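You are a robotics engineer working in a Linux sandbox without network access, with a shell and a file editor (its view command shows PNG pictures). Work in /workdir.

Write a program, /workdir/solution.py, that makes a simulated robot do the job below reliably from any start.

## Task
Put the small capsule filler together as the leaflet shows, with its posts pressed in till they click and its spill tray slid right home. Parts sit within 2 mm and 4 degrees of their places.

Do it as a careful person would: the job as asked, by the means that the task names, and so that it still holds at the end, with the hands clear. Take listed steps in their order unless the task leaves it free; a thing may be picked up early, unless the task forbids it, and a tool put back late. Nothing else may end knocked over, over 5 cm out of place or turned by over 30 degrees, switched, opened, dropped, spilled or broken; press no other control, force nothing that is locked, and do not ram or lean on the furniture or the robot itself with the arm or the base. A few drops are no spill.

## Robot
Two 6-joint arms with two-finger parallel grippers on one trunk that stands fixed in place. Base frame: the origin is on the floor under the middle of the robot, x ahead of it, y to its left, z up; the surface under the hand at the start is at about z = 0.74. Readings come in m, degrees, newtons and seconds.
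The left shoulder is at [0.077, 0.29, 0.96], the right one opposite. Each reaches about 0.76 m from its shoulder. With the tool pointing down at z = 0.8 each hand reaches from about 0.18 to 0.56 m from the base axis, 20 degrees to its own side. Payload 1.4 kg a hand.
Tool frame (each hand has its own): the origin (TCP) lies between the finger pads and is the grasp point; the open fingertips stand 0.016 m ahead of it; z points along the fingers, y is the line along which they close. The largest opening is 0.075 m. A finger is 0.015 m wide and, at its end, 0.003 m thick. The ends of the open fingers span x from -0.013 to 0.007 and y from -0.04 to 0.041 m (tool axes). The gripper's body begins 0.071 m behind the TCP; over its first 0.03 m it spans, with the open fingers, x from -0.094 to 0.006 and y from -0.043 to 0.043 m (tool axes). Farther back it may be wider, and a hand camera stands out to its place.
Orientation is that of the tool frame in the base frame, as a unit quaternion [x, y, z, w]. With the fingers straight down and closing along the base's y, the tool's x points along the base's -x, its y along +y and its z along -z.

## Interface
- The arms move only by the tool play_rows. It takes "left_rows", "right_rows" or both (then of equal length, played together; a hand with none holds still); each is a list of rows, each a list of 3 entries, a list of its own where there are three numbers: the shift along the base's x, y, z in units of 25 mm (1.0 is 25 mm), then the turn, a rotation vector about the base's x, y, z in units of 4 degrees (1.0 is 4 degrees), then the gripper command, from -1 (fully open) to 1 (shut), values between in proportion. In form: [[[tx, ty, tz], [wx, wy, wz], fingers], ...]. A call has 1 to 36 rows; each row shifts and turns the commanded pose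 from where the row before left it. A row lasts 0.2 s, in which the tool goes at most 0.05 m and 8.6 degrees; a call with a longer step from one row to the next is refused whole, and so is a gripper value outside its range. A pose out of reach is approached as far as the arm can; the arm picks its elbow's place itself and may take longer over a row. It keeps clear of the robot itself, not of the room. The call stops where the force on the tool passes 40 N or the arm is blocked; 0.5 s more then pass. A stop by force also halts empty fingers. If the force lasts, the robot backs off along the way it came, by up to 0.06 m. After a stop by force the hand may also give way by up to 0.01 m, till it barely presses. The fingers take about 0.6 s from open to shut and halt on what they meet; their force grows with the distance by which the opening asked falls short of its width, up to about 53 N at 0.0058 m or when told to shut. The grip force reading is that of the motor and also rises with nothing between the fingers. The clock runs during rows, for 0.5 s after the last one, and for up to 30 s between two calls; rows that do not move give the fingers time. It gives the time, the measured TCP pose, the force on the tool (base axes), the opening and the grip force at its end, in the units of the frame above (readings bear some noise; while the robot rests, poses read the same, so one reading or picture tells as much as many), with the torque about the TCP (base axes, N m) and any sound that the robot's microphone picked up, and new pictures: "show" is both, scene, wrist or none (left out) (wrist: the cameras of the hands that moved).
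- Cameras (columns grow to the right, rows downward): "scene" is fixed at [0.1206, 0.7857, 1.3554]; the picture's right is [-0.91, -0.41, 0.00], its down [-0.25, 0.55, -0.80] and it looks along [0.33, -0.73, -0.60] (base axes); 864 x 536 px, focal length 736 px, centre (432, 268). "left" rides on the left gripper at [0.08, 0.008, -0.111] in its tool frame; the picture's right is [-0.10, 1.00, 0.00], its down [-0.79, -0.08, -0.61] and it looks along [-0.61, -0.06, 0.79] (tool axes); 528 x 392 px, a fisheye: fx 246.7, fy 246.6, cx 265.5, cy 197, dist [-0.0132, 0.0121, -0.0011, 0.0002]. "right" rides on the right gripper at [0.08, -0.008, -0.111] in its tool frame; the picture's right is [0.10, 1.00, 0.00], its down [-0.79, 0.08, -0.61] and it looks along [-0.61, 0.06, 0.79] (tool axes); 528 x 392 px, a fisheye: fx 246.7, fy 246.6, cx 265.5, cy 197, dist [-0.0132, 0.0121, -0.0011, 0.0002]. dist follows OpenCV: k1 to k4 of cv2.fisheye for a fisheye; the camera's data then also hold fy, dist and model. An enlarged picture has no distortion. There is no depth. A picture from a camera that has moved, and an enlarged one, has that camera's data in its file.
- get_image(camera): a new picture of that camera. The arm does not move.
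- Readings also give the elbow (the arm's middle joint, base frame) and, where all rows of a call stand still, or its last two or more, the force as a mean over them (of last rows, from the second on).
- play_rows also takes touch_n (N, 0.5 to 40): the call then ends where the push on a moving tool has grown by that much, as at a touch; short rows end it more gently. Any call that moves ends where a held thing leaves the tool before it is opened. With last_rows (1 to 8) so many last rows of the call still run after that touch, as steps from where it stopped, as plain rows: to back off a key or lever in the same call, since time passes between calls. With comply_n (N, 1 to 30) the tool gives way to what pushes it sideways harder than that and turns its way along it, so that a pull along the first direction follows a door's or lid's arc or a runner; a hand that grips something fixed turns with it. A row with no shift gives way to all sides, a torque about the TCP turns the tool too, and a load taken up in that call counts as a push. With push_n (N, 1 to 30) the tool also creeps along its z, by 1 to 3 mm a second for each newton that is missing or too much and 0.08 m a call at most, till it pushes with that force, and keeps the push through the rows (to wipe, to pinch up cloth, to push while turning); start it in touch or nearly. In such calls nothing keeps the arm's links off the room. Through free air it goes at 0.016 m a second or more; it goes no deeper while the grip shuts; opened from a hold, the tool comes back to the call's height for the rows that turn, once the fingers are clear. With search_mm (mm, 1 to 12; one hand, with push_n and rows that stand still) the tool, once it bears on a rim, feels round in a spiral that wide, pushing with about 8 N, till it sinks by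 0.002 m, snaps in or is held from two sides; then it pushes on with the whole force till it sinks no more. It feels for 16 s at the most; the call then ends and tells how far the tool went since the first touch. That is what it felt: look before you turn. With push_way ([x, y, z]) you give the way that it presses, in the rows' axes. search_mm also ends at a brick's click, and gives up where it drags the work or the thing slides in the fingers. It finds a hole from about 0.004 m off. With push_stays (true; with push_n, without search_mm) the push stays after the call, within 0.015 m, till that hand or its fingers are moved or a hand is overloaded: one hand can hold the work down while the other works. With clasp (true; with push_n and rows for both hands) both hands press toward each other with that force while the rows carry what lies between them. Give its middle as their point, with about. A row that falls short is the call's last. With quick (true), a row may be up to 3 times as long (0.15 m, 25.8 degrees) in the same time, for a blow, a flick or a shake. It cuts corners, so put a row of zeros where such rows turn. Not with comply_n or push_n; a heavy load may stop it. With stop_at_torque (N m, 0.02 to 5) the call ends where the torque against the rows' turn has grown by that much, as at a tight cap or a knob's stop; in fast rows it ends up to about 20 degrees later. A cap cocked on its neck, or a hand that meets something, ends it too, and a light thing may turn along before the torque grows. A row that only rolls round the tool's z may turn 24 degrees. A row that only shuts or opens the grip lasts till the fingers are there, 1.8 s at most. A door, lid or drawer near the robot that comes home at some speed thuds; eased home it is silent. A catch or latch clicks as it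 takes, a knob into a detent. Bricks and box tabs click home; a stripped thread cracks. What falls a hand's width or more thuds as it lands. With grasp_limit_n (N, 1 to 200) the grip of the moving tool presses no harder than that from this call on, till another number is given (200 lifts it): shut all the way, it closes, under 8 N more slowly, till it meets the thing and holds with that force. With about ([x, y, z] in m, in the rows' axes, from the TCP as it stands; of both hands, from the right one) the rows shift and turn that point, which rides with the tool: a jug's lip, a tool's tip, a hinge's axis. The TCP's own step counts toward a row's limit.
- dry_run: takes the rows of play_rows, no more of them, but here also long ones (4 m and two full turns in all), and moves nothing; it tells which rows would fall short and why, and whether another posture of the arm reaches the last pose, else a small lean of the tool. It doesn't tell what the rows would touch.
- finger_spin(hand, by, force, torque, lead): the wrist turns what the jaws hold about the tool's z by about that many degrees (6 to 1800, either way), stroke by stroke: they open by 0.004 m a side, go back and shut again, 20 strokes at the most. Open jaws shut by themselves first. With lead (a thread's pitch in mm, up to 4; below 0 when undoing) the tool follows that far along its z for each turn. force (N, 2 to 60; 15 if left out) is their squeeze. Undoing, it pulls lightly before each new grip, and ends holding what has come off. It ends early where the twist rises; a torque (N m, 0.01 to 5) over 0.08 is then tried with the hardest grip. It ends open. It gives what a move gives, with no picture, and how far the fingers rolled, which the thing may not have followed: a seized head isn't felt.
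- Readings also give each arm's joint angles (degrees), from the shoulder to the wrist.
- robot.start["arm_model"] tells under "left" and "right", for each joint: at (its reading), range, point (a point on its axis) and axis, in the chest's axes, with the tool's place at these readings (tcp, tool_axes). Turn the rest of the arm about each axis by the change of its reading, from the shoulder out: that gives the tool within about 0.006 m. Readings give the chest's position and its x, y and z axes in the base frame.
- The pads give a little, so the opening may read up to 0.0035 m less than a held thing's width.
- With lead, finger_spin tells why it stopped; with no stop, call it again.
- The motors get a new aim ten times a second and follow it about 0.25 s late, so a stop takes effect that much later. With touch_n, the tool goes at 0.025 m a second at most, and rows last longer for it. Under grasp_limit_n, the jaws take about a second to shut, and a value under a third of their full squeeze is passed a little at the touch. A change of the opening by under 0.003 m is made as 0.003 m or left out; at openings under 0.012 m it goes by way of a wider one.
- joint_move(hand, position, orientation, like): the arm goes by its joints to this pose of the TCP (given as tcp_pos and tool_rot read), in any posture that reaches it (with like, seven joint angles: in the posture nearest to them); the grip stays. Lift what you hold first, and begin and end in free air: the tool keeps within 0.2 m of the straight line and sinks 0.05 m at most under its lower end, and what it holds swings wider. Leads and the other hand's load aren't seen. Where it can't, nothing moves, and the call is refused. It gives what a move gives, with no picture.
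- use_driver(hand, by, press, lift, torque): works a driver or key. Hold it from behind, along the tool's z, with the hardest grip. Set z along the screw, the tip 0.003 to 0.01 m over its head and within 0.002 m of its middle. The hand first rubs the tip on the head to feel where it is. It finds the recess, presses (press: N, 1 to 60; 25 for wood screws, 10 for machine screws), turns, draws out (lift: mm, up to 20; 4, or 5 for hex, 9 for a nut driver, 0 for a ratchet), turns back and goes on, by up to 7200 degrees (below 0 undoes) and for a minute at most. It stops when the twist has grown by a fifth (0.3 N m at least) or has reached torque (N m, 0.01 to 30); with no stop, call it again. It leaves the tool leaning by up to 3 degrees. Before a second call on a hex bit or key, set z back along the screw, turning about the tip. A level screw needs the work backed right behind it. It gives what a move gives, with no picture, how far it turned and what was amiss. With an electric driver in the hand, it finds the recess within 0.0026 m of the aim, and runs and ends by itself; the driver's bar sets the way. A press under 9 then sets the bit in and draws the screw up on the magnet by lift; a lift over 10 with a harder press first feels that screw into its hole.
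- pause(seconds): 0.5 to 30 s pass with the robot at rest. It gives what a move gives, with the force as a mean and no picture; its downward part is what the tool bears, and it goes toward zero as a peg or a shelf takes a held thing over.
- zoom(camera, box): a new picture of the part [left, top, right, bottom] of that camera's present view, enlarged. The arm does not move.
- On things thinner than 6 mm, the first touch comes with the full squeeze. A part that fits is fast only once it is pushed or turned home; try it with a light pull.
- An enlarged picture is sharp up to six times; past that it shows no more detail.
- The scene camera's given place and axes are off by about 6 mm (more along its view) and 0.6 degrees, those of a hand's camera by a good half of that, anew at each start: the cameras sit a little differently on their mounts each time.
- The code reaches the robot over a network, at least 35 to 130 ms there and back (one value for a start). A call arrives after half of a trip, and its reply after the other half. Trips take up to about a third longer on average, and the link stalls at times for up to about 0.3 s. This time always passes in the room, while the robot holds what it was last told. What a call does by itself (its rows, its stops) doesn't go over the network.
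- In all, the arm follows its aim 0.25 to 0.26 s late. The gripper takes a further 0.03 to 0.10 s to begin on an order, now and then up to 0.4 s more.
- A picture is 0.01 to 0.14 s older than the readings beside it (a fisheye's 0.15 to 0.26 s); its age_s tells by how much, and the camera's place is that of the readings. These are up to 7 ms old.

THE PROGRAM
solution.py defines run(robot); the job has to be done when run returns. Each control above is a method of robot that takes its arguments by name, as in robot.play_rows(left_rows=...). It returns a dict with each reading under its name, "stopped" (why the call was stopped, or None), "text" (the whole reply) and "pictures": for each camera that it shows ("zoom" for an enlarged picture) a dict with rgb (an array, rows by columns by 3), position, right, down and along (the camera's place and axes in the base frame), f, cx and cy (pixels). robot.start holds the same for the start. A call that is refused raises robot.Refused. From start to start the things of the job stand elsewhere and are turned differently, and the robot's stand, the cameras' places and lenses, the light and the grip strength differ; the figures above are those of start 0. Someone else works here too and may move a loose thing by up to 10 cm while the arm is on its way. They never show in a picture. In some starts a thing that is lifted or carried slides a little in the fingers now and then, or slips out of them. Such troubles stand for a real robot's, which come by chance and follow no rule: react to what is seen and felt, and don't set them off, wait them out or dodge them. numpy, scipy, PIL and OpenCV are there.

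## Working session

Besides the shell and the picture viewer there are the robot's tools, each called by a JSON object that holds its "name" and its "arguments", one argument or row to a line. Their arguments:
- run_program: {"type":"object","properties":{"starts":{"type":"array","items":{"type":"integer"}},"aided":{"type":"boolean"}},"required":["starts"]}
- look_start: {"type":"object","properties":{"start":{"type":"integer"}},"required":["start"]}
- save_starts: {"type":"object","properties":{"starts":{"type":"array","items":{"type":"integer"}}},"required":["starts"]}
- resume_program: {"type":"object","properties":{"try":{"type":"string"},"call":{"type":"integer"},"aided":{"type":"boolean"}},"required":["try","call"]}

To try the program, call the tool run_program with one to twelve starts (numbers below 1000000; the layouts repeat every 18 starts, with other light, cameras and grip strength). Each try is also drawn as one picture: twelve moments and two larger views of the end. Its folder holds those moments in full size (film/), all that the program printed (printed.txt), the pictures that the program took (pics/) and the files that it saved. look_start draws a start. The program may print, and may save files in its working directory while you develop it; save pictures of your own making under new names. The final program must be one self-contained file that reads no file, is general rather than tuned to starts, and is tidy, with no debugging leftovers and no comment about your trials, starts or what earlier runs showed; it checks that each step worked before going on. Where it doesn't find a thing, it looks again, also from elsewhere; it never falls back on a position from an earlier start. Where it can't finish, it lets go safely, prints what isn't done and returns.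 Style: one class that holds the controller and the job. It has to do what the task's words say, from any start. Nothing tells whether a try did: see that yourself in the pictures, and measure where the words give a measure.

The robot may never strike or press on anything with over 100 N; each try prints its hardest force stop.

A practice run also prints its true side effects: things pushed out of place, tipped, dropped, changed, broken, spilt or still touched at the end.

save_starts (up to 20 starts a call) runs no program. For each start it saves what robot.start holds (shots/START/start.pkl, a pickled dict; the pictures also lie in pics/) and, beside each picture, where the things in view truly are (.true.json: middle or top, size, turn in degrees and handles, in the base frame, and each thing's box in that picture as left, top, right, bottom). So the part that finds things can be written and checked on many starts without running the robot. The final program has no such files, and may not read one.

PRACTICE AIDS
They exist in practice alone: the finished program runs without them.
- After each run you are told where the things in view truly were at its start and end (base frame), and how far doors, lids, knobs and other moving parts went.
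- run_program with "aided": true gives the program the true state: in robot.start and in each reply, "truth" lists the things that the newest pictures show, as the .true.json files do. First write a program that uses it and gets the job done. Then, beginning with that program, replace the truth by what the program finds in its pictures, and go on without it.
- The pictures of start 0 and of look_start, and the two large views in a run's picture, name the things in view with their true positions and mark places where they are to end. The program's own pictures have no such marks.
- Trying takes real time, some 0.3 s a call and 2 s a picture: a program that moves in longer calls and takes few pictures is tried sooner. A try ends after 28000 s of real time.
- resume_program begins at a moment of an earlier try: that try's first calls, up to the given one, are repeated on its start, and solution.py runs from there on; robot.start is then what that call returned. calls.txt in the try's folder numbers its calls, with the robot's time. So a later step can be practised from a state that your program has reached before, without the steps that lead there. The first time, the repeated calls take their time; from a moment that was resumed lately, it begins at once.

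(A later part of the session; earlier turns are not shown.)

```bash
cd /workdir; sed -n 1,620p solution.py
```

```text
"""Puts the capsule filler together: base, spill tray, four posts, four spacers, three plates, tamper.

Things are found by fitting models of their edges to enlarged pictures from the hand cameras. The arms' readings are
corrected from such fits, and each part is lined up by seeing it and the base in the same picture.
"""
from types import SimpleNamespace as Record

import cv2
import numpy as np
from scipy.optimize import approx_fprime
from scipy.spatial import ConvexHull
from scipy.spatial.transform import Rotation

MM = 0.001
DEG = np.pi / 180
UP = np.array([0.0, 0.0, 1.0])
UNITS = np.array([MM, MM, MM, DEG, DEG, DEG])
SCALE = np.array([MM, MM, MM, 1, 1, 1])
HUES = {"red": (0, 14), "orange": (23, 12), "yellow": (46, 13), "blue": (215, 25)}


# ---- frames

def turn(vector):
    return cv2.Rodrigues(np.asarray(vector, float))[0]


def turn_vector(matrix):
    return cv2.Rodrigues(np.ascontiguousarray(matrix))[0].ravel()


def pose(place=(0, 0, 0), axes=None):
    result = np.eye(4)
    result[:3, 3] = place
    if axes is not None:
        result[:3, :3] = axes
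    return result


def flat_pose(x, y, z, yaw=0.0):
    return pose((x, y, z), turn(UP * yaw))


def inverse(frame):
    return pose(-frame[:3, :3].T @ frame[:3, 3], frame[:3, :3].T)


def carry(frame, points):
    return np.asarray(points) @ frame[:3, :3].T + frame[:3, 3]


def nudge(frame, step):
    """Shift a frame by step[:3] and turn it about its own origin by step[3:]."""
    return pose(frame[:3, 3] + step[:3], turn(step[3:]) @ frame[:3, :3])


def raised(frame, height):
    """A frame lifted by a height in mm."""
    return pose(frame[:3, 3] + UP * height * MM, frame[:3, :3])


def difference(frame, origin):
    """The step that nudges origin onto frame."""
    return np.r_[frame[:3, 3] - origin[:3, 3], turn_vector(frame[:3, :3] @ origin[:3, :3].T)]


def heading(frame):
    return np.arctan2(frame[1, 0], frame[0, 0])


def wrap(angle, period=2 * np.pi):
    return (angle + period / 2) % period - period / 2


def apart(one, other):
    """The level distance (mm) between two places."""
    return np.hypot(*(np.asarray(one)[:2] - np.asarray(other)[:2])) / MM


def tilt_of(frame):
    return np.arccos(min(1.0, frame[2, 2])) / DEG


def unit(vectors):
    return vectors / np.maximum(np.linalg.norm(vectors, axis=-1, keepdims=True), 1e-12)


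# ---- shapes: edges as rows of point and direction, convex solids, upright rods (given in mm)

def line(a, b, step=2.5):
    a, b = np.array(a, float), np.array(b, float)
    count = max(1, round(np.linalg.norm(b - a) / step))
    return np.c_[a + (np.arange(count)[:, None] + 0.5) / count * (b - a), np.tile(unit(b - a), (count, 1))]


def circle(centre, radius):
    """Level points round a place (m) at a radius (mm)."""
    return centre + ring(0, 0, 0, radius)[:, :3] * MM


def path(corners, step=2.5):
    return np.vstack([line(a, b, step) for a, b in zip(corners, corners[1:])])


def ring(x, y, z, radius, count=16, arc=(0, 360)):
    angle = (arc[0] + (np.arange(count) + 0.5) / count * (arc[1] - arc[0])) * DEG
    c, s = np.cos(angle), np.sin(angle)
    return np.c_[x + radius * c, y + radius * s, z + 0 * c, -s, c, 0 * c]


def outline(half_x, half_y, z, radius=0.0, y=0.0, step=2.5):
    a, b = half_x - radius, half_y - radius
    edges = [line((-a, y + s * half_y, z), (a, y + s * half_y, z), step) for s in (1, -1)]
    edges += [line((s * half_x, y - b, z), (s * half_x, y + b, z), step) for s in (1, -1)]
    if radius > 2:
        for k, (sx, sy) in enumerate(((1, 1), (-1, 1), (-1, -1), (1, -1))):
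            edges.append(ring(sx * a, y + sy * b, z, radius, 3, (90 * k, 90 * k + 90)))
    return np.vstack(edges)


def mirrored(edges):
    return np.vstack([edges, edges * [-1, 1, 1, -1, 1, 1]])


def hull(points):
    convex = ConvexHull(np.array(points, float) * MM)
    return Record(corners=convex.points[convex.vertices], planes=np.unique(convex.equations.round(7), axis=0))


def block(xs, ys, zs):
    return hull([(x, y, z) for x in xs for y in ys for z in zs])


def prism(edges, z0, z1):
    return hull([(x, y, z) for x, y in edges[:, :2] for z in (z0, z1)])


def cylinder(radius, z0, z1):
    return prism(ring(0, 0, 0, radius, 20), z0, z1)


def shape(edges, solids=(), rods=(), colour=None, spots=((0, 0, 0),)):
    """A rod is (x, y, z0, z1, radius). The spots are places on the top that show the colour."""
    edges = np.vstack(edges) * SCALE
    skin = [ring(x, y, z, radius, 8)[:, :3] * MM for x, y, z0, z1, radius in rods for z in np.arange(z1, z0, -5)]
    return Record(edges=edges, solids=list(solids), rods=np.reshape(rods, (-1, 5)).astype(float), colour=colour,
                  spots=np.array(spots, float)[:, :3] * MM, points=np.vstack([edges[::2, :3]] + skin))


def joined(whole, part, place):
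    """The shape of a whole with a part set on it at a place (mm)."""
    x, y, z = place
    shift = np.array(place) * MM
    solids = [Record(corners=solid.corners + shift, planes=solid.planes - np.outer(solid.planes[:, :3] @ shift, (0, 0, 0, 1)))
              for solid in part.solids]
    return Record(edges=np.vstack([whole.edges, part.edges + np.r_[shift, 0, 0, 0]]), solids=whole.solids + solids,
                  rods=np.vstack([whole.rods, part.rods + (x, y, z, z, 0)]), colour=None, spots=whole.spots,
                  points=np.vstack([whole.points, part.points + shift]))


def size_of(part):
    """The middle of a shape and its radius (mm)."""
    middle = (part.points.min(0) + part.points.max(0)) / 2
    return middle, np.linalg.norm(part.points - middle, axis=1).max() / MM


def extent(part, frame, margin):
    """Points round a shape at a frame, a margin (mm) out."""
    points = carry(frame, part.points)
    return np.vstack([points + step * margin * MM for step in np.vstack([ring(0, 0, 0, 1, 8)[:, :3], UP / 2, -UP / 2])])


def distance(one, one_frame, other, other_frame):
    """About how far apart (mm) two shapes are; below 0 where they overlap."""
    relative, nearest = inverse(one_frame) @ other_frame, np.inf
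    for part, points in ((one, carry(relative, other.points)), (other, carry(inverse(relative), one.points))):
        for solid in part.solids:
            nearest = min(nearest, (solid.planes[:, :3] @ points.T + solid.planes[:, 3:]).max(0).min())
    return nearest / MM


def hidden(points, eye, part, frame, margin=-0.1):
    """Which points a part at a frame, taken a margin (mm) bigger, hides from an eye."""
    points, eye, result = carry(inverse(frame), points), carry(inverse(frame), eye), np.zeros(len(points), bool)
    for solid in part.solids:
        at_point = points @ solid.planes[:, :3].T + solid.planes[:, 3] - margin * MM
        slope = (eye - points) @ solid.planes[:, :3].T
        cut = -at_point / np.where(np.abs(slope) < 1e-12, 1e-12, slope)
        result |= np.where(slope < 0, cut, 0).max(1).clip(0) < np.where(slope >= 0, cut, 1).min(1)
    return result


def edges_seen(part, frame, view):
    """The edges of a part, in its own frame, that neither it nor one of the view's screens hides."""
    eye, edges = view.camera[:3, 3], [part.edges]
    for x, y, z0, z1, radius in part.rods:
        offset = carry(inverse(frame), eye)[:2] / MM - (x, y)
        opening = np.arccos(min(1.0, radius / np.linalg.norm(offset)))
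        for angle in np.arctan2(offset[1], offset[0]) + np.array([opening, -opening]):
            px, py = x + radius * np.cos(angle), y + radius * np.sin(angle)
            edges.append(line((px, py, z0), (px, py, z1), 1.5) * SCALE)
    edges = np.vstack(edges)
    edges = edges[~hidden(carry(frame, edges[:, :3]), eye, part, frame)]
    for screen in view.screens:
        edges = edges[~hidden(carry(frame, edges[:, :3]), eye, screen.shape, screen.frame, 0.8)]
    return edges


# ---- pictures

def camera_frame(picture):
    axes = np.array([picture["right"], picture["down"], picture["along"]]).T
    return pose(picture["position"], Rotation.from_matrix(axes).as_matrix())


def make_view(picture, camera):
    rgb = picture["rgb"]
    tone = cv2.GaussianBlur(np.log(rgb.astype(np.float32) + 25), (0, 0), 0.9)
    grain = float(np.median(np.linalg.norm(tone[:, 2:] - tone[:, :-2], axis=2)))
    clear = np.zeros(rgb.shape[:2], np.uint8)
    clear[3:-3, 3:-3] = 1
    return Record(rgb=rgb, tone=tone, floor=3 * max(grain, 0.004) + 0.02, f=picture["f"], camera=camera, clear=clear,
                  centre=np.array([picture["cx"], picture["cy"]]) - 0.5, screens=[])


def zoom_box(lens, points):
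    """The box of a fisheye picture whose enlargement shows some points, given in the camera's frame."""
    flat = (points[:, :2] / np.maximum(points[:, 2:], 1e-3)).clip(-2, 2)
    grid = np.stack(np.meshgrid(*np.linspace(flat.min(0), flat.max(0), 5).T), -1)
    pixels = (lens["cx"], lens["cy"]) + lens["f"] * np.arctan(np.linalg.norm(grid, axis=-1, keepdims=True)) * unit(grid)
    low, high = np.array([pixels[:, 0, 0].max(), pixels[0, :, 1].max()]), np.array([pixels[:, -1, 0].min(), pixels[-1, :, 1].min()])
    middle, half = (low + high) / 2, np.maximum((high - low) / 2, 20)
    return [int(value) for value in np.clip(np.r_[middle - half, middle + half], (0, 0, 40, 40), (488, 352, 528, 392))]


def project(view, points):
    local = carry(inverse(view.camera), points)
    return view.f * local[..., :2] / np.maximum(local[..., 2:], 1e-3) + view.centre


def on_plane(view, pixels, z):
    flat = (np.asarray(pixels, float) - view.centre) / view.f
    way = np.concatenate([flat, np.ones_like(flat[..., :1])], -1) @ view.camera[:3, :3].T
    return view.camera[:3, 3] + way * ((z - view.camera[2, 3]) / np.minimum(way[..., 2:], -1e-3))


def is_clear(view, pixels):
    spot = np.clip(pixels + 0.5, 0, np.array(view.clear.shape[::-1]) - 1).astype(int)
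    return view.clear[spot[..., 1], spot[..., 0]] > 0


def covered(view, part, frame, margin=1.2 * MM):
    """The view without what lies behind a part."""
    clear = view.clear.copy()
    width = int(2 * margin * view.f / np.linalg.norm(frame[:3, 3] - view.camera[:3, 3])) + 4
    for solid in part.solids:
        corners = cv2.convexHull(project(view, carry(frame, solid.corners)).clip(-2e4, 2e4).astype(np.int32))
        cv2.fillConvexPoly(clear, corners, 0)
        cv2.polylines(clear, [corners], True, 0, width)
    return Record(**{**vars(view), "clear": clear})


def in_picture(view, frame, edges):
    """Pixels, edge normals, and how a nudge of the frame moves each edge along its normal."""
    world = carry(frame, edges[:, :3])
    local = carry(inverse(view.camera), world)
    depth = np.maximum(local[:, 2:], 1e-3)
    flat = local[:, :2] / depth
    way = edges[:, 3:] @ frame[:3, :3].T @ view.camera[:3, :3]
    tangent = unit(way[:, :2] - flat * way[:, 2:])
    normal = np.c_[-tangent[:, 1], tangent[:, 0]]
    pull = (np.c_[normal, -(normal * flat).sum(1)] * view.f / depth) @ view.camera[:3, :3].T
    return view.f * flat + view.centre, normal, np.c_[pull, np.cross(world - frame[:3, 3], pull)]


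def edge_peaks(view, pixels, normals, span):
    """Offsets and strengths (0 to 1) of the picture's edges across each model edge."""
    offsets = np.arange(-span - 2, span + 2.1, 1.0)
    along = np.c_[normals[:, 1], -normals[:, 0]]
    profile = 0
    for slide in (-1.5, 0, 1.5):
        spots = ((pixels + slide * along)[:, None] + offsets[:, None] * normals[:, None]).astype(np.float32)
        profile = profile + cv2.remap(view.tone, spots[..., 0], spots[..., 1], cv2.INTER_LINEAR,
                                      borderMode=cv2.BORDER_REPLICATE) / 3
    slope = np.linalg.norm(profile[:, 2:] - profile[:, :-2], axis=2)
    before, middle, after = slope[:, :-2], slope[:, 1:-1], slope[:, 2:]
    places = offsets[2:-2] + 0.5 * ((before - after) / np.minimum(before - 2 * middle + after, -1e-9)).clip(-1, 1)
    strength = middle ** 2 / (middle ** 2 + view.floor ** 2) * (middle / (middle + 0.1) + 1) / 2
    return places, strength * ((middle >= before) & (middle > after))


def spread(shift, lift, tilt, yaw):
    """A covariance from deviations in mm and degrees."""
    return np.diag(np.square(np.array([shift, shift, lift, tilt, tilt, yaw]) * UNITS))


def refine(sights, frame, prior, blur=2.0, about=None):
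    """Fit a frame to (view, shape) pairs. prior is its covariance about `about`, blur the first tolerance in mm.

    The result holds the frame, the share of edges found, their count and the fit's information matrix."""
    about = frame if about is None else about
    prior_weight = np.linalg.inv(prior)
    seen = [(view, edges_seen(part, frame, view)) for view, part in sights]
    result = Record(frame=frame, score=0.0, count=0, info=np.zeros((6, 6)))
    for width in (blur, 0.7 * blur, 0.45 * blur, 0.3 * blur, 0.2, 0.15):
        data = []
        for view, edges in seen:
            pixels, normals, jacobian = in_picture(view, frame, edges)
            keep = is_clear(view, pixels)
            if keep.sum() >= 10:
                sigma = max(0.7, max(width, 0.15) * MM * np.median(np.linalg.norm(jacobian[keep, :3], axis=1)))
                data.append((jacobian[keep], sigma) + edge_peaks(view, pixels[keep], normals[keep], int(3 * sigma + 2)))
        if not data:
            return Record(frame=frame, score=0.0, count=0, info=np.zeros((6, 6)))
        step, offset = np.zeros(6), difference(frame, about)
        for _ in range(4):
            info, gradient, found, count = np.zeros((6, 6)), np.zeros(6), 0.0, 0
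            for jacobian, sigma, places, strength in data:
                belief = strength * np.exp(-0.5 * ((places - (jacobian @ step)[:, None]) / sigma) ** 2)
                total = belief.sum(1)
                weight = total / (total + 0.15) / (2 * sigma) ** 2
                info += jacobian.T @ (jacobian * weight[:, None])
                gradient += jacobian.T @ (weight * (belief * places).sum(1) / (total + 1e-12))
                found += belief.max(1).sum()
                count += len(total)
            step = np.linalg.solve(info + prior_weight, gradient - prior_weight @ offset)
        frame = nudge(frame, step)
        result = Record(frame=frame, score=found / count, count=count, info=info)
    return result


def edge_layers(view, corner, cell, size):
    """How near each cell of a level grid lies to an edge of the picture, for eight directions."""
    dx, dy = (cv2.Sobel(view.tone, cv2.CV_32F, *order) / 4 for order in ((1, 0), (0, 1)))
    xx, yy, xy = (cv2.GaussianBlur((a * b) @ np.ones(3, np.float32), (0, 0), 0.7) for a, b in ((dx, dx), (dy, dy), (dx, dy)))
    angle = 0.5 * np.arctan2(2 * xy, xx - yy)
    power = np.hypot(xx - yy, 2 * xy)
    columns, rows = np.meshgrid(*(np.arange(n, dtype=np.float32) for n in power.shape[::-1]))
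    sides = [cv2.remap(power, columns + s * np.cos(angle), rows + s * np.sin(angle), cv2.INTER_LINEAR) for s in (1, -1)]
    crest = (power >= np.maximum(*sides)) & (power > 0.2 * view.floor ** 2) & (view.clear > 0)
    pixels = np.c_[columns[crest], rows[crest]]
    here = on_plane(view, pixels, corner[2])
< truncated lines 343-371 >
...s)).astype(np.float32)


def streaks(view, middle, reach, tries):
    """(score, place, yaw) of the best level streaks of light that are as long as a post, within reach (mm) of a place."""
    steps = int(reach) + 62
    grid = np.moveaxis(np.mgrid[-steps:steps + 1, -steps:steps + 1, :1][..., 0], 0, -1) * MM
    pale = cv2.GaussianBlur(view.tone.min(2), (0, 0), max(0.3, 0.6 * MM * view.f / np.linalg.norm(middle - view.camera[:3, 3])))
    found, kept = [], []
    for yaw in np.arange(0, 180, 3) * DEG:
        places = middle + grid @ turn(UP * yaw).T
        pixels = project(view, places).astype(np.float32)
        tone = cv2.blur(cv2.remap(pale, pixels[..., 0], pixels[..., 1], cv2.INTER_LINEAR, borderMode=cv2.BORDER_REPLICATE), (1, 3))
        sides = cv2.erode(tone, np.ones((1, 3)))
        crest = (tone - np.maximum(np.roll(sides, 3, 1), np.roll(sides, -3, 1))) / 0.21 - 0.15
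        crest = np.where(is_clear(view, pixels), cv2.dilate(crest.clip(0, 1), np.ones((1, 2))), np.float32(0.3))
        beyond = cv2.dilate(cv2.blur(crest, (1, 21)), np.ones((1, 11)))
        scores = cv2.blur(crest, (1, 63)) - np.maximum(np.roll(beyond, 50, 0), np.roll(beyond, -50, 0))
        scores *= np.linalg.norm(grid, axis=2) < reach * MM
        for _ in range(tries):
            i, j = np.unravel_index(scores.argmax(), scores.shape)
            found.append((0.75 * float(scores[i, j]), places[i, j], yaw))
            scores[max(0, i - 30):i + 30, max(0, j - 6):j + 7] = 0
    for streak in sorted(found, key=lambda streak: -streak[0]):
        if len(kept) < tries and all(apart(streak[1], place) > 36 - 20 * abs(np.sin(streak[2] - yaw)) for _, place, yaw in kept):
            kept.append(streak)
    return kept


def weakest_side(view, part, frame):
    """The share of a part's edges that a view shows in the direction where it shows the fewest."""
    pixels, normals, _ = in_picture(view, frame, edges_seen(part, frame, view))
    keep = is_clear(view, pixels)
    if keep.sum() < 10:
        return 0.0
    places, strength = edge_peaks(view, pixels[keep], normals[keep], 4)
    weights = (normals[keep] @ ring(0, 0, 0, 1, 8, (0, 180))[:, :2].T) ** 4
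    return ((strength * np.exp(-places ** 2 / 1.5)).max(1) @ weights / weights.sum(0)).min()


def best_fit(fits):
    """The fit with the best score, unless it owes that to few edges being in sight."""
    most = max(fit.count for fit in fits)
    return max(fits, key=lambda fit: fit.score * min(1, fit.count / (0.75 * most + 1)))


def propped(view, part, frame):
    """Frames that look much like a level one from a view, but have all or one side of the part up on something."""
    middle = pose(carry(frame, size_of(part)[0]))
    ray = (view.camera - middle)[:3, 3] / (view.camera - middle)[2, 3] * MM
    tilts = [sense * np.cross(axis, UP) * 10 * MM / length for axis, length in zip(frame[:3, :3].T, np.ptp(part.points, axis=0))
             for sense in (1, -1) if abs(axis[2]) < 0.5 and length > 30 * MM]
    return [pose(10 * ray) @ frame] + [nudge(middle, np.r_[5 * ray, tilt]) @ inverse(middle) @ frame for tilt in tilts]


def search(view, part, frame, reach, yaws, prior, cell=1.5, tries=3, enough=0.0):
    """Fits of a part, best first, from level shifts within reach (mm) at each of the yaws (degrees).

    If none has enough of a score, the part is also tried propped up."""
    height = np.median(carry(frame, part.spots)[:, 2])
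    middle = on_plane(view, project(view, np.r_[frame[:2, 3], height]), height)
    patterns = []
    for yaw in yaws:
        turned = nudge(frame, np.r_[0, 0, 0, UP * yaw * DEG])
        edges = edges_seen(part, turned, view)
        if len(edges) < 10:
            return [Record(frame=frame, score=0.0, count=0)]
        edges = edges[::len(edges) // 200 + 1]
        here, ahead, spots = (on_plane(view, project(view, carry(turned, points)), height) - middle
                              for points in (edges[:, :3], edges[:, :3] + MM * edges[:, 3:], part.spots))
        layer = np.round(np.arctan2(*(ahead - here)[:, 1::-1].T) / (np.pi / 8)).astype(int) % 8
        patterns.append((turned, layer, *(np.round(points[:, :2] / (cell * MM)).astype(int) for points in (here, spots))))
    steps = int(reach / cell)
    border = min(400, max(np.abs(np.vstack(pattern[2:])).max() for pattern in patterns) + 8)
    grid = (middle - np.array([1, 1, 0]) * (steps + border) * cell * MM, cell * MM, 2 * (steps + border) + 1)
    layers = edge_layers(view, *grid)
    tints = colour_layer(view, *grid, part.colour) if part.colour else np.ones_like(layers[0])
    guesses, span = [], 2 * steps + 1
    for turned, layer, cells, spots in patterns:
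        cells, spots = (np.clip(points + border, 0, 2 * border) for points in (cells, spots))
        tint = sum(tints[i:i + span, j:j + span] for i, j in spots) / len(spots)
        scores = sum(layers[k][i:i + span, j:j + span] for k, (i, j) in zip(layer, cells)) / len(layer) * np.minimum(0.1 + 1.5 * tint, 1)
        for _ in range(tries):
            i, j = np.unravel_index(scores.argmax(), scores.shape)
            guesses.append((scores[i, j], tint[i, j], nudge(turned, np.array([i - steps, j - steps, 0, 0, 0, 0]) * cell * MM)))
            scores[max(0, i - 2):i + 3, max(0, j - 2):j + 3] = -1

    def fitted(guess, tint, prior):
        rough = refine([(view, part)], guess, prior, max(cell, size_of(part)[1] / 17))
        fit = best_fit([refine([(view, part)], start, prior, cell, guess) for start in (guess, rough.frame)])
        fit.score *= min(0.4 + 1.5 * tint, 1) * min(1, fit.count / (0.4 * len(edges_seen(part, fit.frame, view)) + 1))
        return fit

    guesses = sorted(guesses, key=lambda guess: -guess[0])[:tries]
    fits = [fitted(guess, tint, prior) for _, tint, guess in guesses]
    if max(fit.score for fit in fits) < enough:
        for k, (_, tint, guess) in enumerate(guesses[:3]):
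            other = max((fitted(start, tint, spread(8, 4, 4, 5)) for start in propped(view, part, guess)), key=lambda fit: fit.score)
            fits[k] = other if other.score > fits[k].score + 0.06 else fits[k]
    return sorted(fits, key=lambda fit: -fit.score)


# ---- the parts (mm, origin at the middle of the underside)

POST_PLACES = [(x, y) for y in (-16, 16) for x in (62, -62)]
BASE_TOP, PIN, COLLAR, POST_LENGTH, SPACER_LENGTH = 16, 10, 3, 67, 18
POST_TOP = BASE_TOP - PIN + POST_LENGTH
TAMPER_PINS, TAMPER_CORNERS = 10, np.array([(x, y, 0) for x in (-42, 42) for y in (-12, 12)]) * MM
TRAY_RIM = (133.5, 138.5)
SOCKET_PLACES, SOCKET_ROW = (-84, -28, 28, 84), 85
FINGERTIP = 13.2


def lattice(xs, ys, z):
    return [(x, y, z) for x in xs for y in ys]


def base_shape():
    lip = [(47.5, -24.3, 22.2), (54.2, -24.3, 22.2), (54.2, 30.8, 22.2), (47.5, 30.8, 22.2), (47.5, -24.3, 22.2)]
    edges = [outline(76, 40, z, 6.3) for z in (1.9, 15)]
    edges += [ring(x, y, BASE_TOP, 5, 20) for x, y in POST_PLACES]
    edges += [mirrored(path(lip)), mirrored(line((54.2, -24.3, BASE_TOP), (54.2, 30.8, BASE_TOP)))]
    edges += [line((-47.5, y, z), (47.5, y, z)) for y in (28.6, 30.8) for z in (BASE_TOP, 19.5)]
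    solids = [prism(outline(76, 40, 0, 6.3), 1.9, 15), block((-47.5, 47.5), (28.6, 30.8), (15, 19.5))]
    for side in (1, -1):
        solids += [block((side * x, side * 54.2), (-24.3, 30.8), (z, 22.2)) for x, z in ((47.5, 19.5), (51, 15))]
    return shape(edges, solids, colour="grey", spots=lattice((-70, -35, 0, 35, 70), (-34, 0, 34), BASE_TOP))


def spill_shape():
    edges = [outline(45.9, 28, 7.5), outline(43.5, 25.6, 7.5), outline(43.5, 25.6, 2.7),
             line((-45.9, 28, 0), (45.9, 28, 0)), mirrored(line((11, -28, 0), (45.9, -28, 0))),
             mirrored(line((45.9, -28, 2.5), (45.9, 28, 2.5)))]
    for z in (0, 2.5):
        edges += [mirrored(path([(45.9, -28, z), (50, -28, z), (50, 24, z), (47, 28, z)])),
                  mirrored(line((11, -28, z), (11, -41.5, z)))]
    edges += [outline(10.75, 5.85, z, 1, -48, 1.5) for z in (0.7, 17.3)]
    edges += [mirrored(line((10.75, y, 2.6), (10.75, y, 17), 1.5)) for y in (-42.15, -53.85)]
    solids = [hull([(side * x, y, z) for side in (1, -1) for x, y in ((50, -28), (50, 24), (47, 28)) for z in (0, 2.5)]),
              block((-11, 11), (-42, -27), (0, 2.5)), block((-10.75, 10.75), (-53.85, -42.15), (0.7, 17.3))]
    for side in (1, -1):
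        solids += [block((-45.9, 45.9), (side * 25.6, side * 28), (1, 7.5)), block((side * 43.5, side * 45.9), (-28, 28), (1, 7.5))]
    return shape(edges, solids, colour="orange", spots=lattice((-35, 0, 35), (-18, 18), 5) + lattice((-6, 6), (-35, -42, -49), 5))


def plate_shape(thickness, colour):
    edges = [outline(72.95, 26.85, z, 5.1) for z in (0.5, thickness - 0.6)]
    edges += [ring(x, y, thickness - 0.6, 4.5, 16) for x, y in POST_PLACES]
    edges += [ring(12 * i - 42, 12 * j, thickness - 0.4, 3.8, 8) for i in range(8) for j in (-1, 0, 1)]
    spots = lattice((-45, -15, 15, 45), (-21, 21), thickness) + lattice((-62, 62), (0,), thickness)
    return shape(edges, [prism(outline(72.95, 26.85, 0, 5.1), 0.5, thickness - 0.6)], colour=colour, spots=spots)


def tamper_shape():
    edges = [outline(49, 18.85, z, step=2) for z in (TAMPER_PINS + 0.2, 14.1)] + [outline(29.3, 6.35, 34, 2, step=4)]
    solids = [block((-49, 49), (-18.85, 18.85), (TAMPER_PINS + 0.2, 14.1)), block((-29.3, 29.3), (-6.35, 6.35), (14, 34))]
    tamper = shape(edges, solids, colour="black", spots=lattice((-42, -15, 15, 42), (-13, 0, 13), 14))
    tamper.points = np.vstack([tamper.points, TAMPER_CORNERS])
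    return tamper


def spacer_shape():
    rims = [ring(0, 0, z, radius, 24) for radius in (7, 4.4) for z in (0.5, SPACER_LENGTH - 0.5)]
    return shape(rims, [prism(rims[0], 0.5, SPACER_LENGTH - 0.5)], [(0, 0, 0.5, SPACER_LENGTH - 0.5, 7)], "white", ring(0, 0, SPACER_LENGTH, 5.7, 8))


def lying_spacer_shape():
    """From the side a spacer shows its bevels, and its colour along the line where its x is up."""
    top = SPACER_LENGTH
    rims = [ring(0, 0, z, radius, 24) for z, radius in ((0, 6.5), (0.5, 7), (top - 0.5, 7), (top, 6.5))]
    bore = [ring(0, 0, z, 4.9, 24) for z in (0, top)]
    return shape(rims + bore, [hull(np.vstack(rims)[:, :3])], [(0, 0, 0.5, top - 0.5, 7)], "white", [(7, 0, z) for z in (3, 7, 11, 15)])


def post_shape():
    shoulder, neck = PIN + COLLAR, POST_LENGTH - 4
    edges = [ring(0, 0, z, 6, 24) for z in (PIN, shoulder)] + [ring(0, 0, POST_LENGTH, 2.15, 12), ring(0, 0, 1, 4, 16)]
    solids = [cylinder(4, shoulder, neck), cylinder(6, PIN, shoulder), cylinder(4, 1, PIN)]
    return shape(edges, solids, [(0, 0, shoulder, neck, 4), (0, 0, 1, PIN, 4)], spots=ring(0, 0, shoulder, 5, 8))


def socket_shape():
    return shape([ring(0, 0, z, 10, 24) for z in (0, PIN)], [cylinder(10, 0, PIN)], [(0, 0, 0, PIN, 10)], spots=[(0, 0, PIN)])


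def tray_shape(colour):
    edges = [outline(135, 140, 0, 10, step=6), outline(135, 140, 8, 10, step=6), outline(132, 137, 8, 8, step=6)]
    spots = lattice((-120, 120), (-100, -50, 0, 50, 100), 8) + lattice((-60, 0, 60), (-125, 125), 8)
    rims = [block(*sides, (0, 8)) for s in (1, -1) for sides in (((s * 132, s * 135), (-135, 135)), ((-130, 130), (s * 137, s * 140)))]
    return shape(edges, [block((-132, 132), (-137, 137), (0, 4))] + rims, colour=colour, spots=spots)


def leaflet_shape():
    """The room that is left to the leaflet, which leans back behind the two trays."""
    corners = [(x + back, y, z) for x, y in ((-28, 250), (28, -220)) for back, z in ((0, 0), (150, 260), (200, 0))]
    return shape([path(corners, 50)], [hull(corners)])


def finger_shape(gap):
    """Both fingers and the gripper's body in the tool's frame, at an opening in mm."""
    levels = [(FINGERTIP, 7, -5.3, 0, 2.7), (FINGERTIP - 27, 6.7, -29, 0.65, 7.6), (FINGERTIP - 66, 6, -80, 3.3, 24.1)]
    edges, solids = [], [block((-94, 9), (-65, 65), (-100, FINGERTIP - 66))]
    for side in (1, -1):
        tip, knee, root = ([(x, side * (gap / 2 + y), z) for x, y in ((front, inner), (front, outer), (back, outer), (back, inner))]
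                           for z, front, back, inner, outer in levels)
        edges += [path([tip[1], knee[1], root[1]], 1.5), line(tip[3], knee[3], 1.5), line(tip[0], tip[1], 0.6), line(tip[0], tip[3], 1.5)]
        solids += [hull(tip + knee), hull(knee + root)]
    return shape(edges, solids, spots=[(7, 0, FINGERTIP)])


def hand_shape(gap):
    """The fingers, the gripper's body and the camera, for keeping them clear of things."""
    hand = finger_shape(gap)
    hand.solids[0] = block((-94, 9), (-62, 62), (-105, -66))
    hand.solids.append(block((70, 106), (-22, 22), (-140, -104)))
    hand.points = np.vstack([hand.points] + [solid.corners for solid in hand.solids])
    return hand


def kind(name, part, good, period=360, rest=np.eye(4), weight=0.2, slack=0.7, grips=()):
    """A sort of thing. good is the share of its edges that proves it, period the turn after which it looks the same
    (0 if round), rest its frame as it lies on a level place, slack how far (degrees) it may tilt there."""
    return Record(name=name, part=name.replace("lying ", "").replace("racked ", ""), shape=part, good=good, period=period,
                  rest=rest, lies=name.startswith("lying"), weight=weight, slack=slack, grips=grips)


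def grips(place, width, opening, headings, leans, easiest=8, tip=0, cost=0):
    """Ways to take a thing, with the fingertips down to a place (mm, on the level that it rests on)."""
    return [Record(place=np.array(place) * MM, width=width, opening=opening, heading=yaw, lean=lean,
                   tip=tip * np.cos(yaw * DEG), cost=cost + abs(lean - easiest) / 20) for yaw in headings for lean in leans]


def all_kinds():
    round_about, both_ways = (0, 30, -30, 60, -60, 90, -90), (0, 180)
    leans, steep = (-8, 0, 8, 16, 24, 32), (-32, -22, 0, 15, 30, 42)
    plate_grips = grips((0, 0, 1.5), 54, 68, both_ways, leans, 4)
    post_grips = grips((0, 0, 44), 8, 22, round_about, (6, 13, 20, 28), 13)
    kinds = [
        kind("post tray", tray_shape("blue"), 0.4, 180),
        kind("plate tray", tray_shape("grey"), 0.4, 180),
        kind("leaflet", leaflet_shape(), 1),
        kind("socket", socket_shape(), 0.5, 0),
        kind("base", base_shape(), 0.4, weight=5, grips=grips((0, -4.5, 5.6), 71, 75, both_ways, leans, tip=8)),
        kind("spill tray", spill_shape(), 0.45, slack=2,
             grips=grips((0, -48, 5), 21.5, 36, (90, -90), leans) + grips((0, -48, 6), 12, 24, both_ways, leans)),
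        kind("racked post", joined(socket_shape(), post_shape(), (0, 0, 0)), 0.36, 0, slack=1, grips=post_grips),
        kind("post", post_shape(), 0.36, 0, slack=2, grips=post_grips),
        kind("lying post", post_shape(), 0.36, 360,
             pose((44 * MM, 0, 6.5 * MM), turn((0, -92.3 * DEG, 0))), grips=grips((0, 0, 1), 8, 24, both_ways, steep)),
        kind("spacer", spacer_shape(), 0.47, 0, grips=grips((0, 0, 7), 14, 28, round_about, (4, 13, 22, 32), 13)),
```

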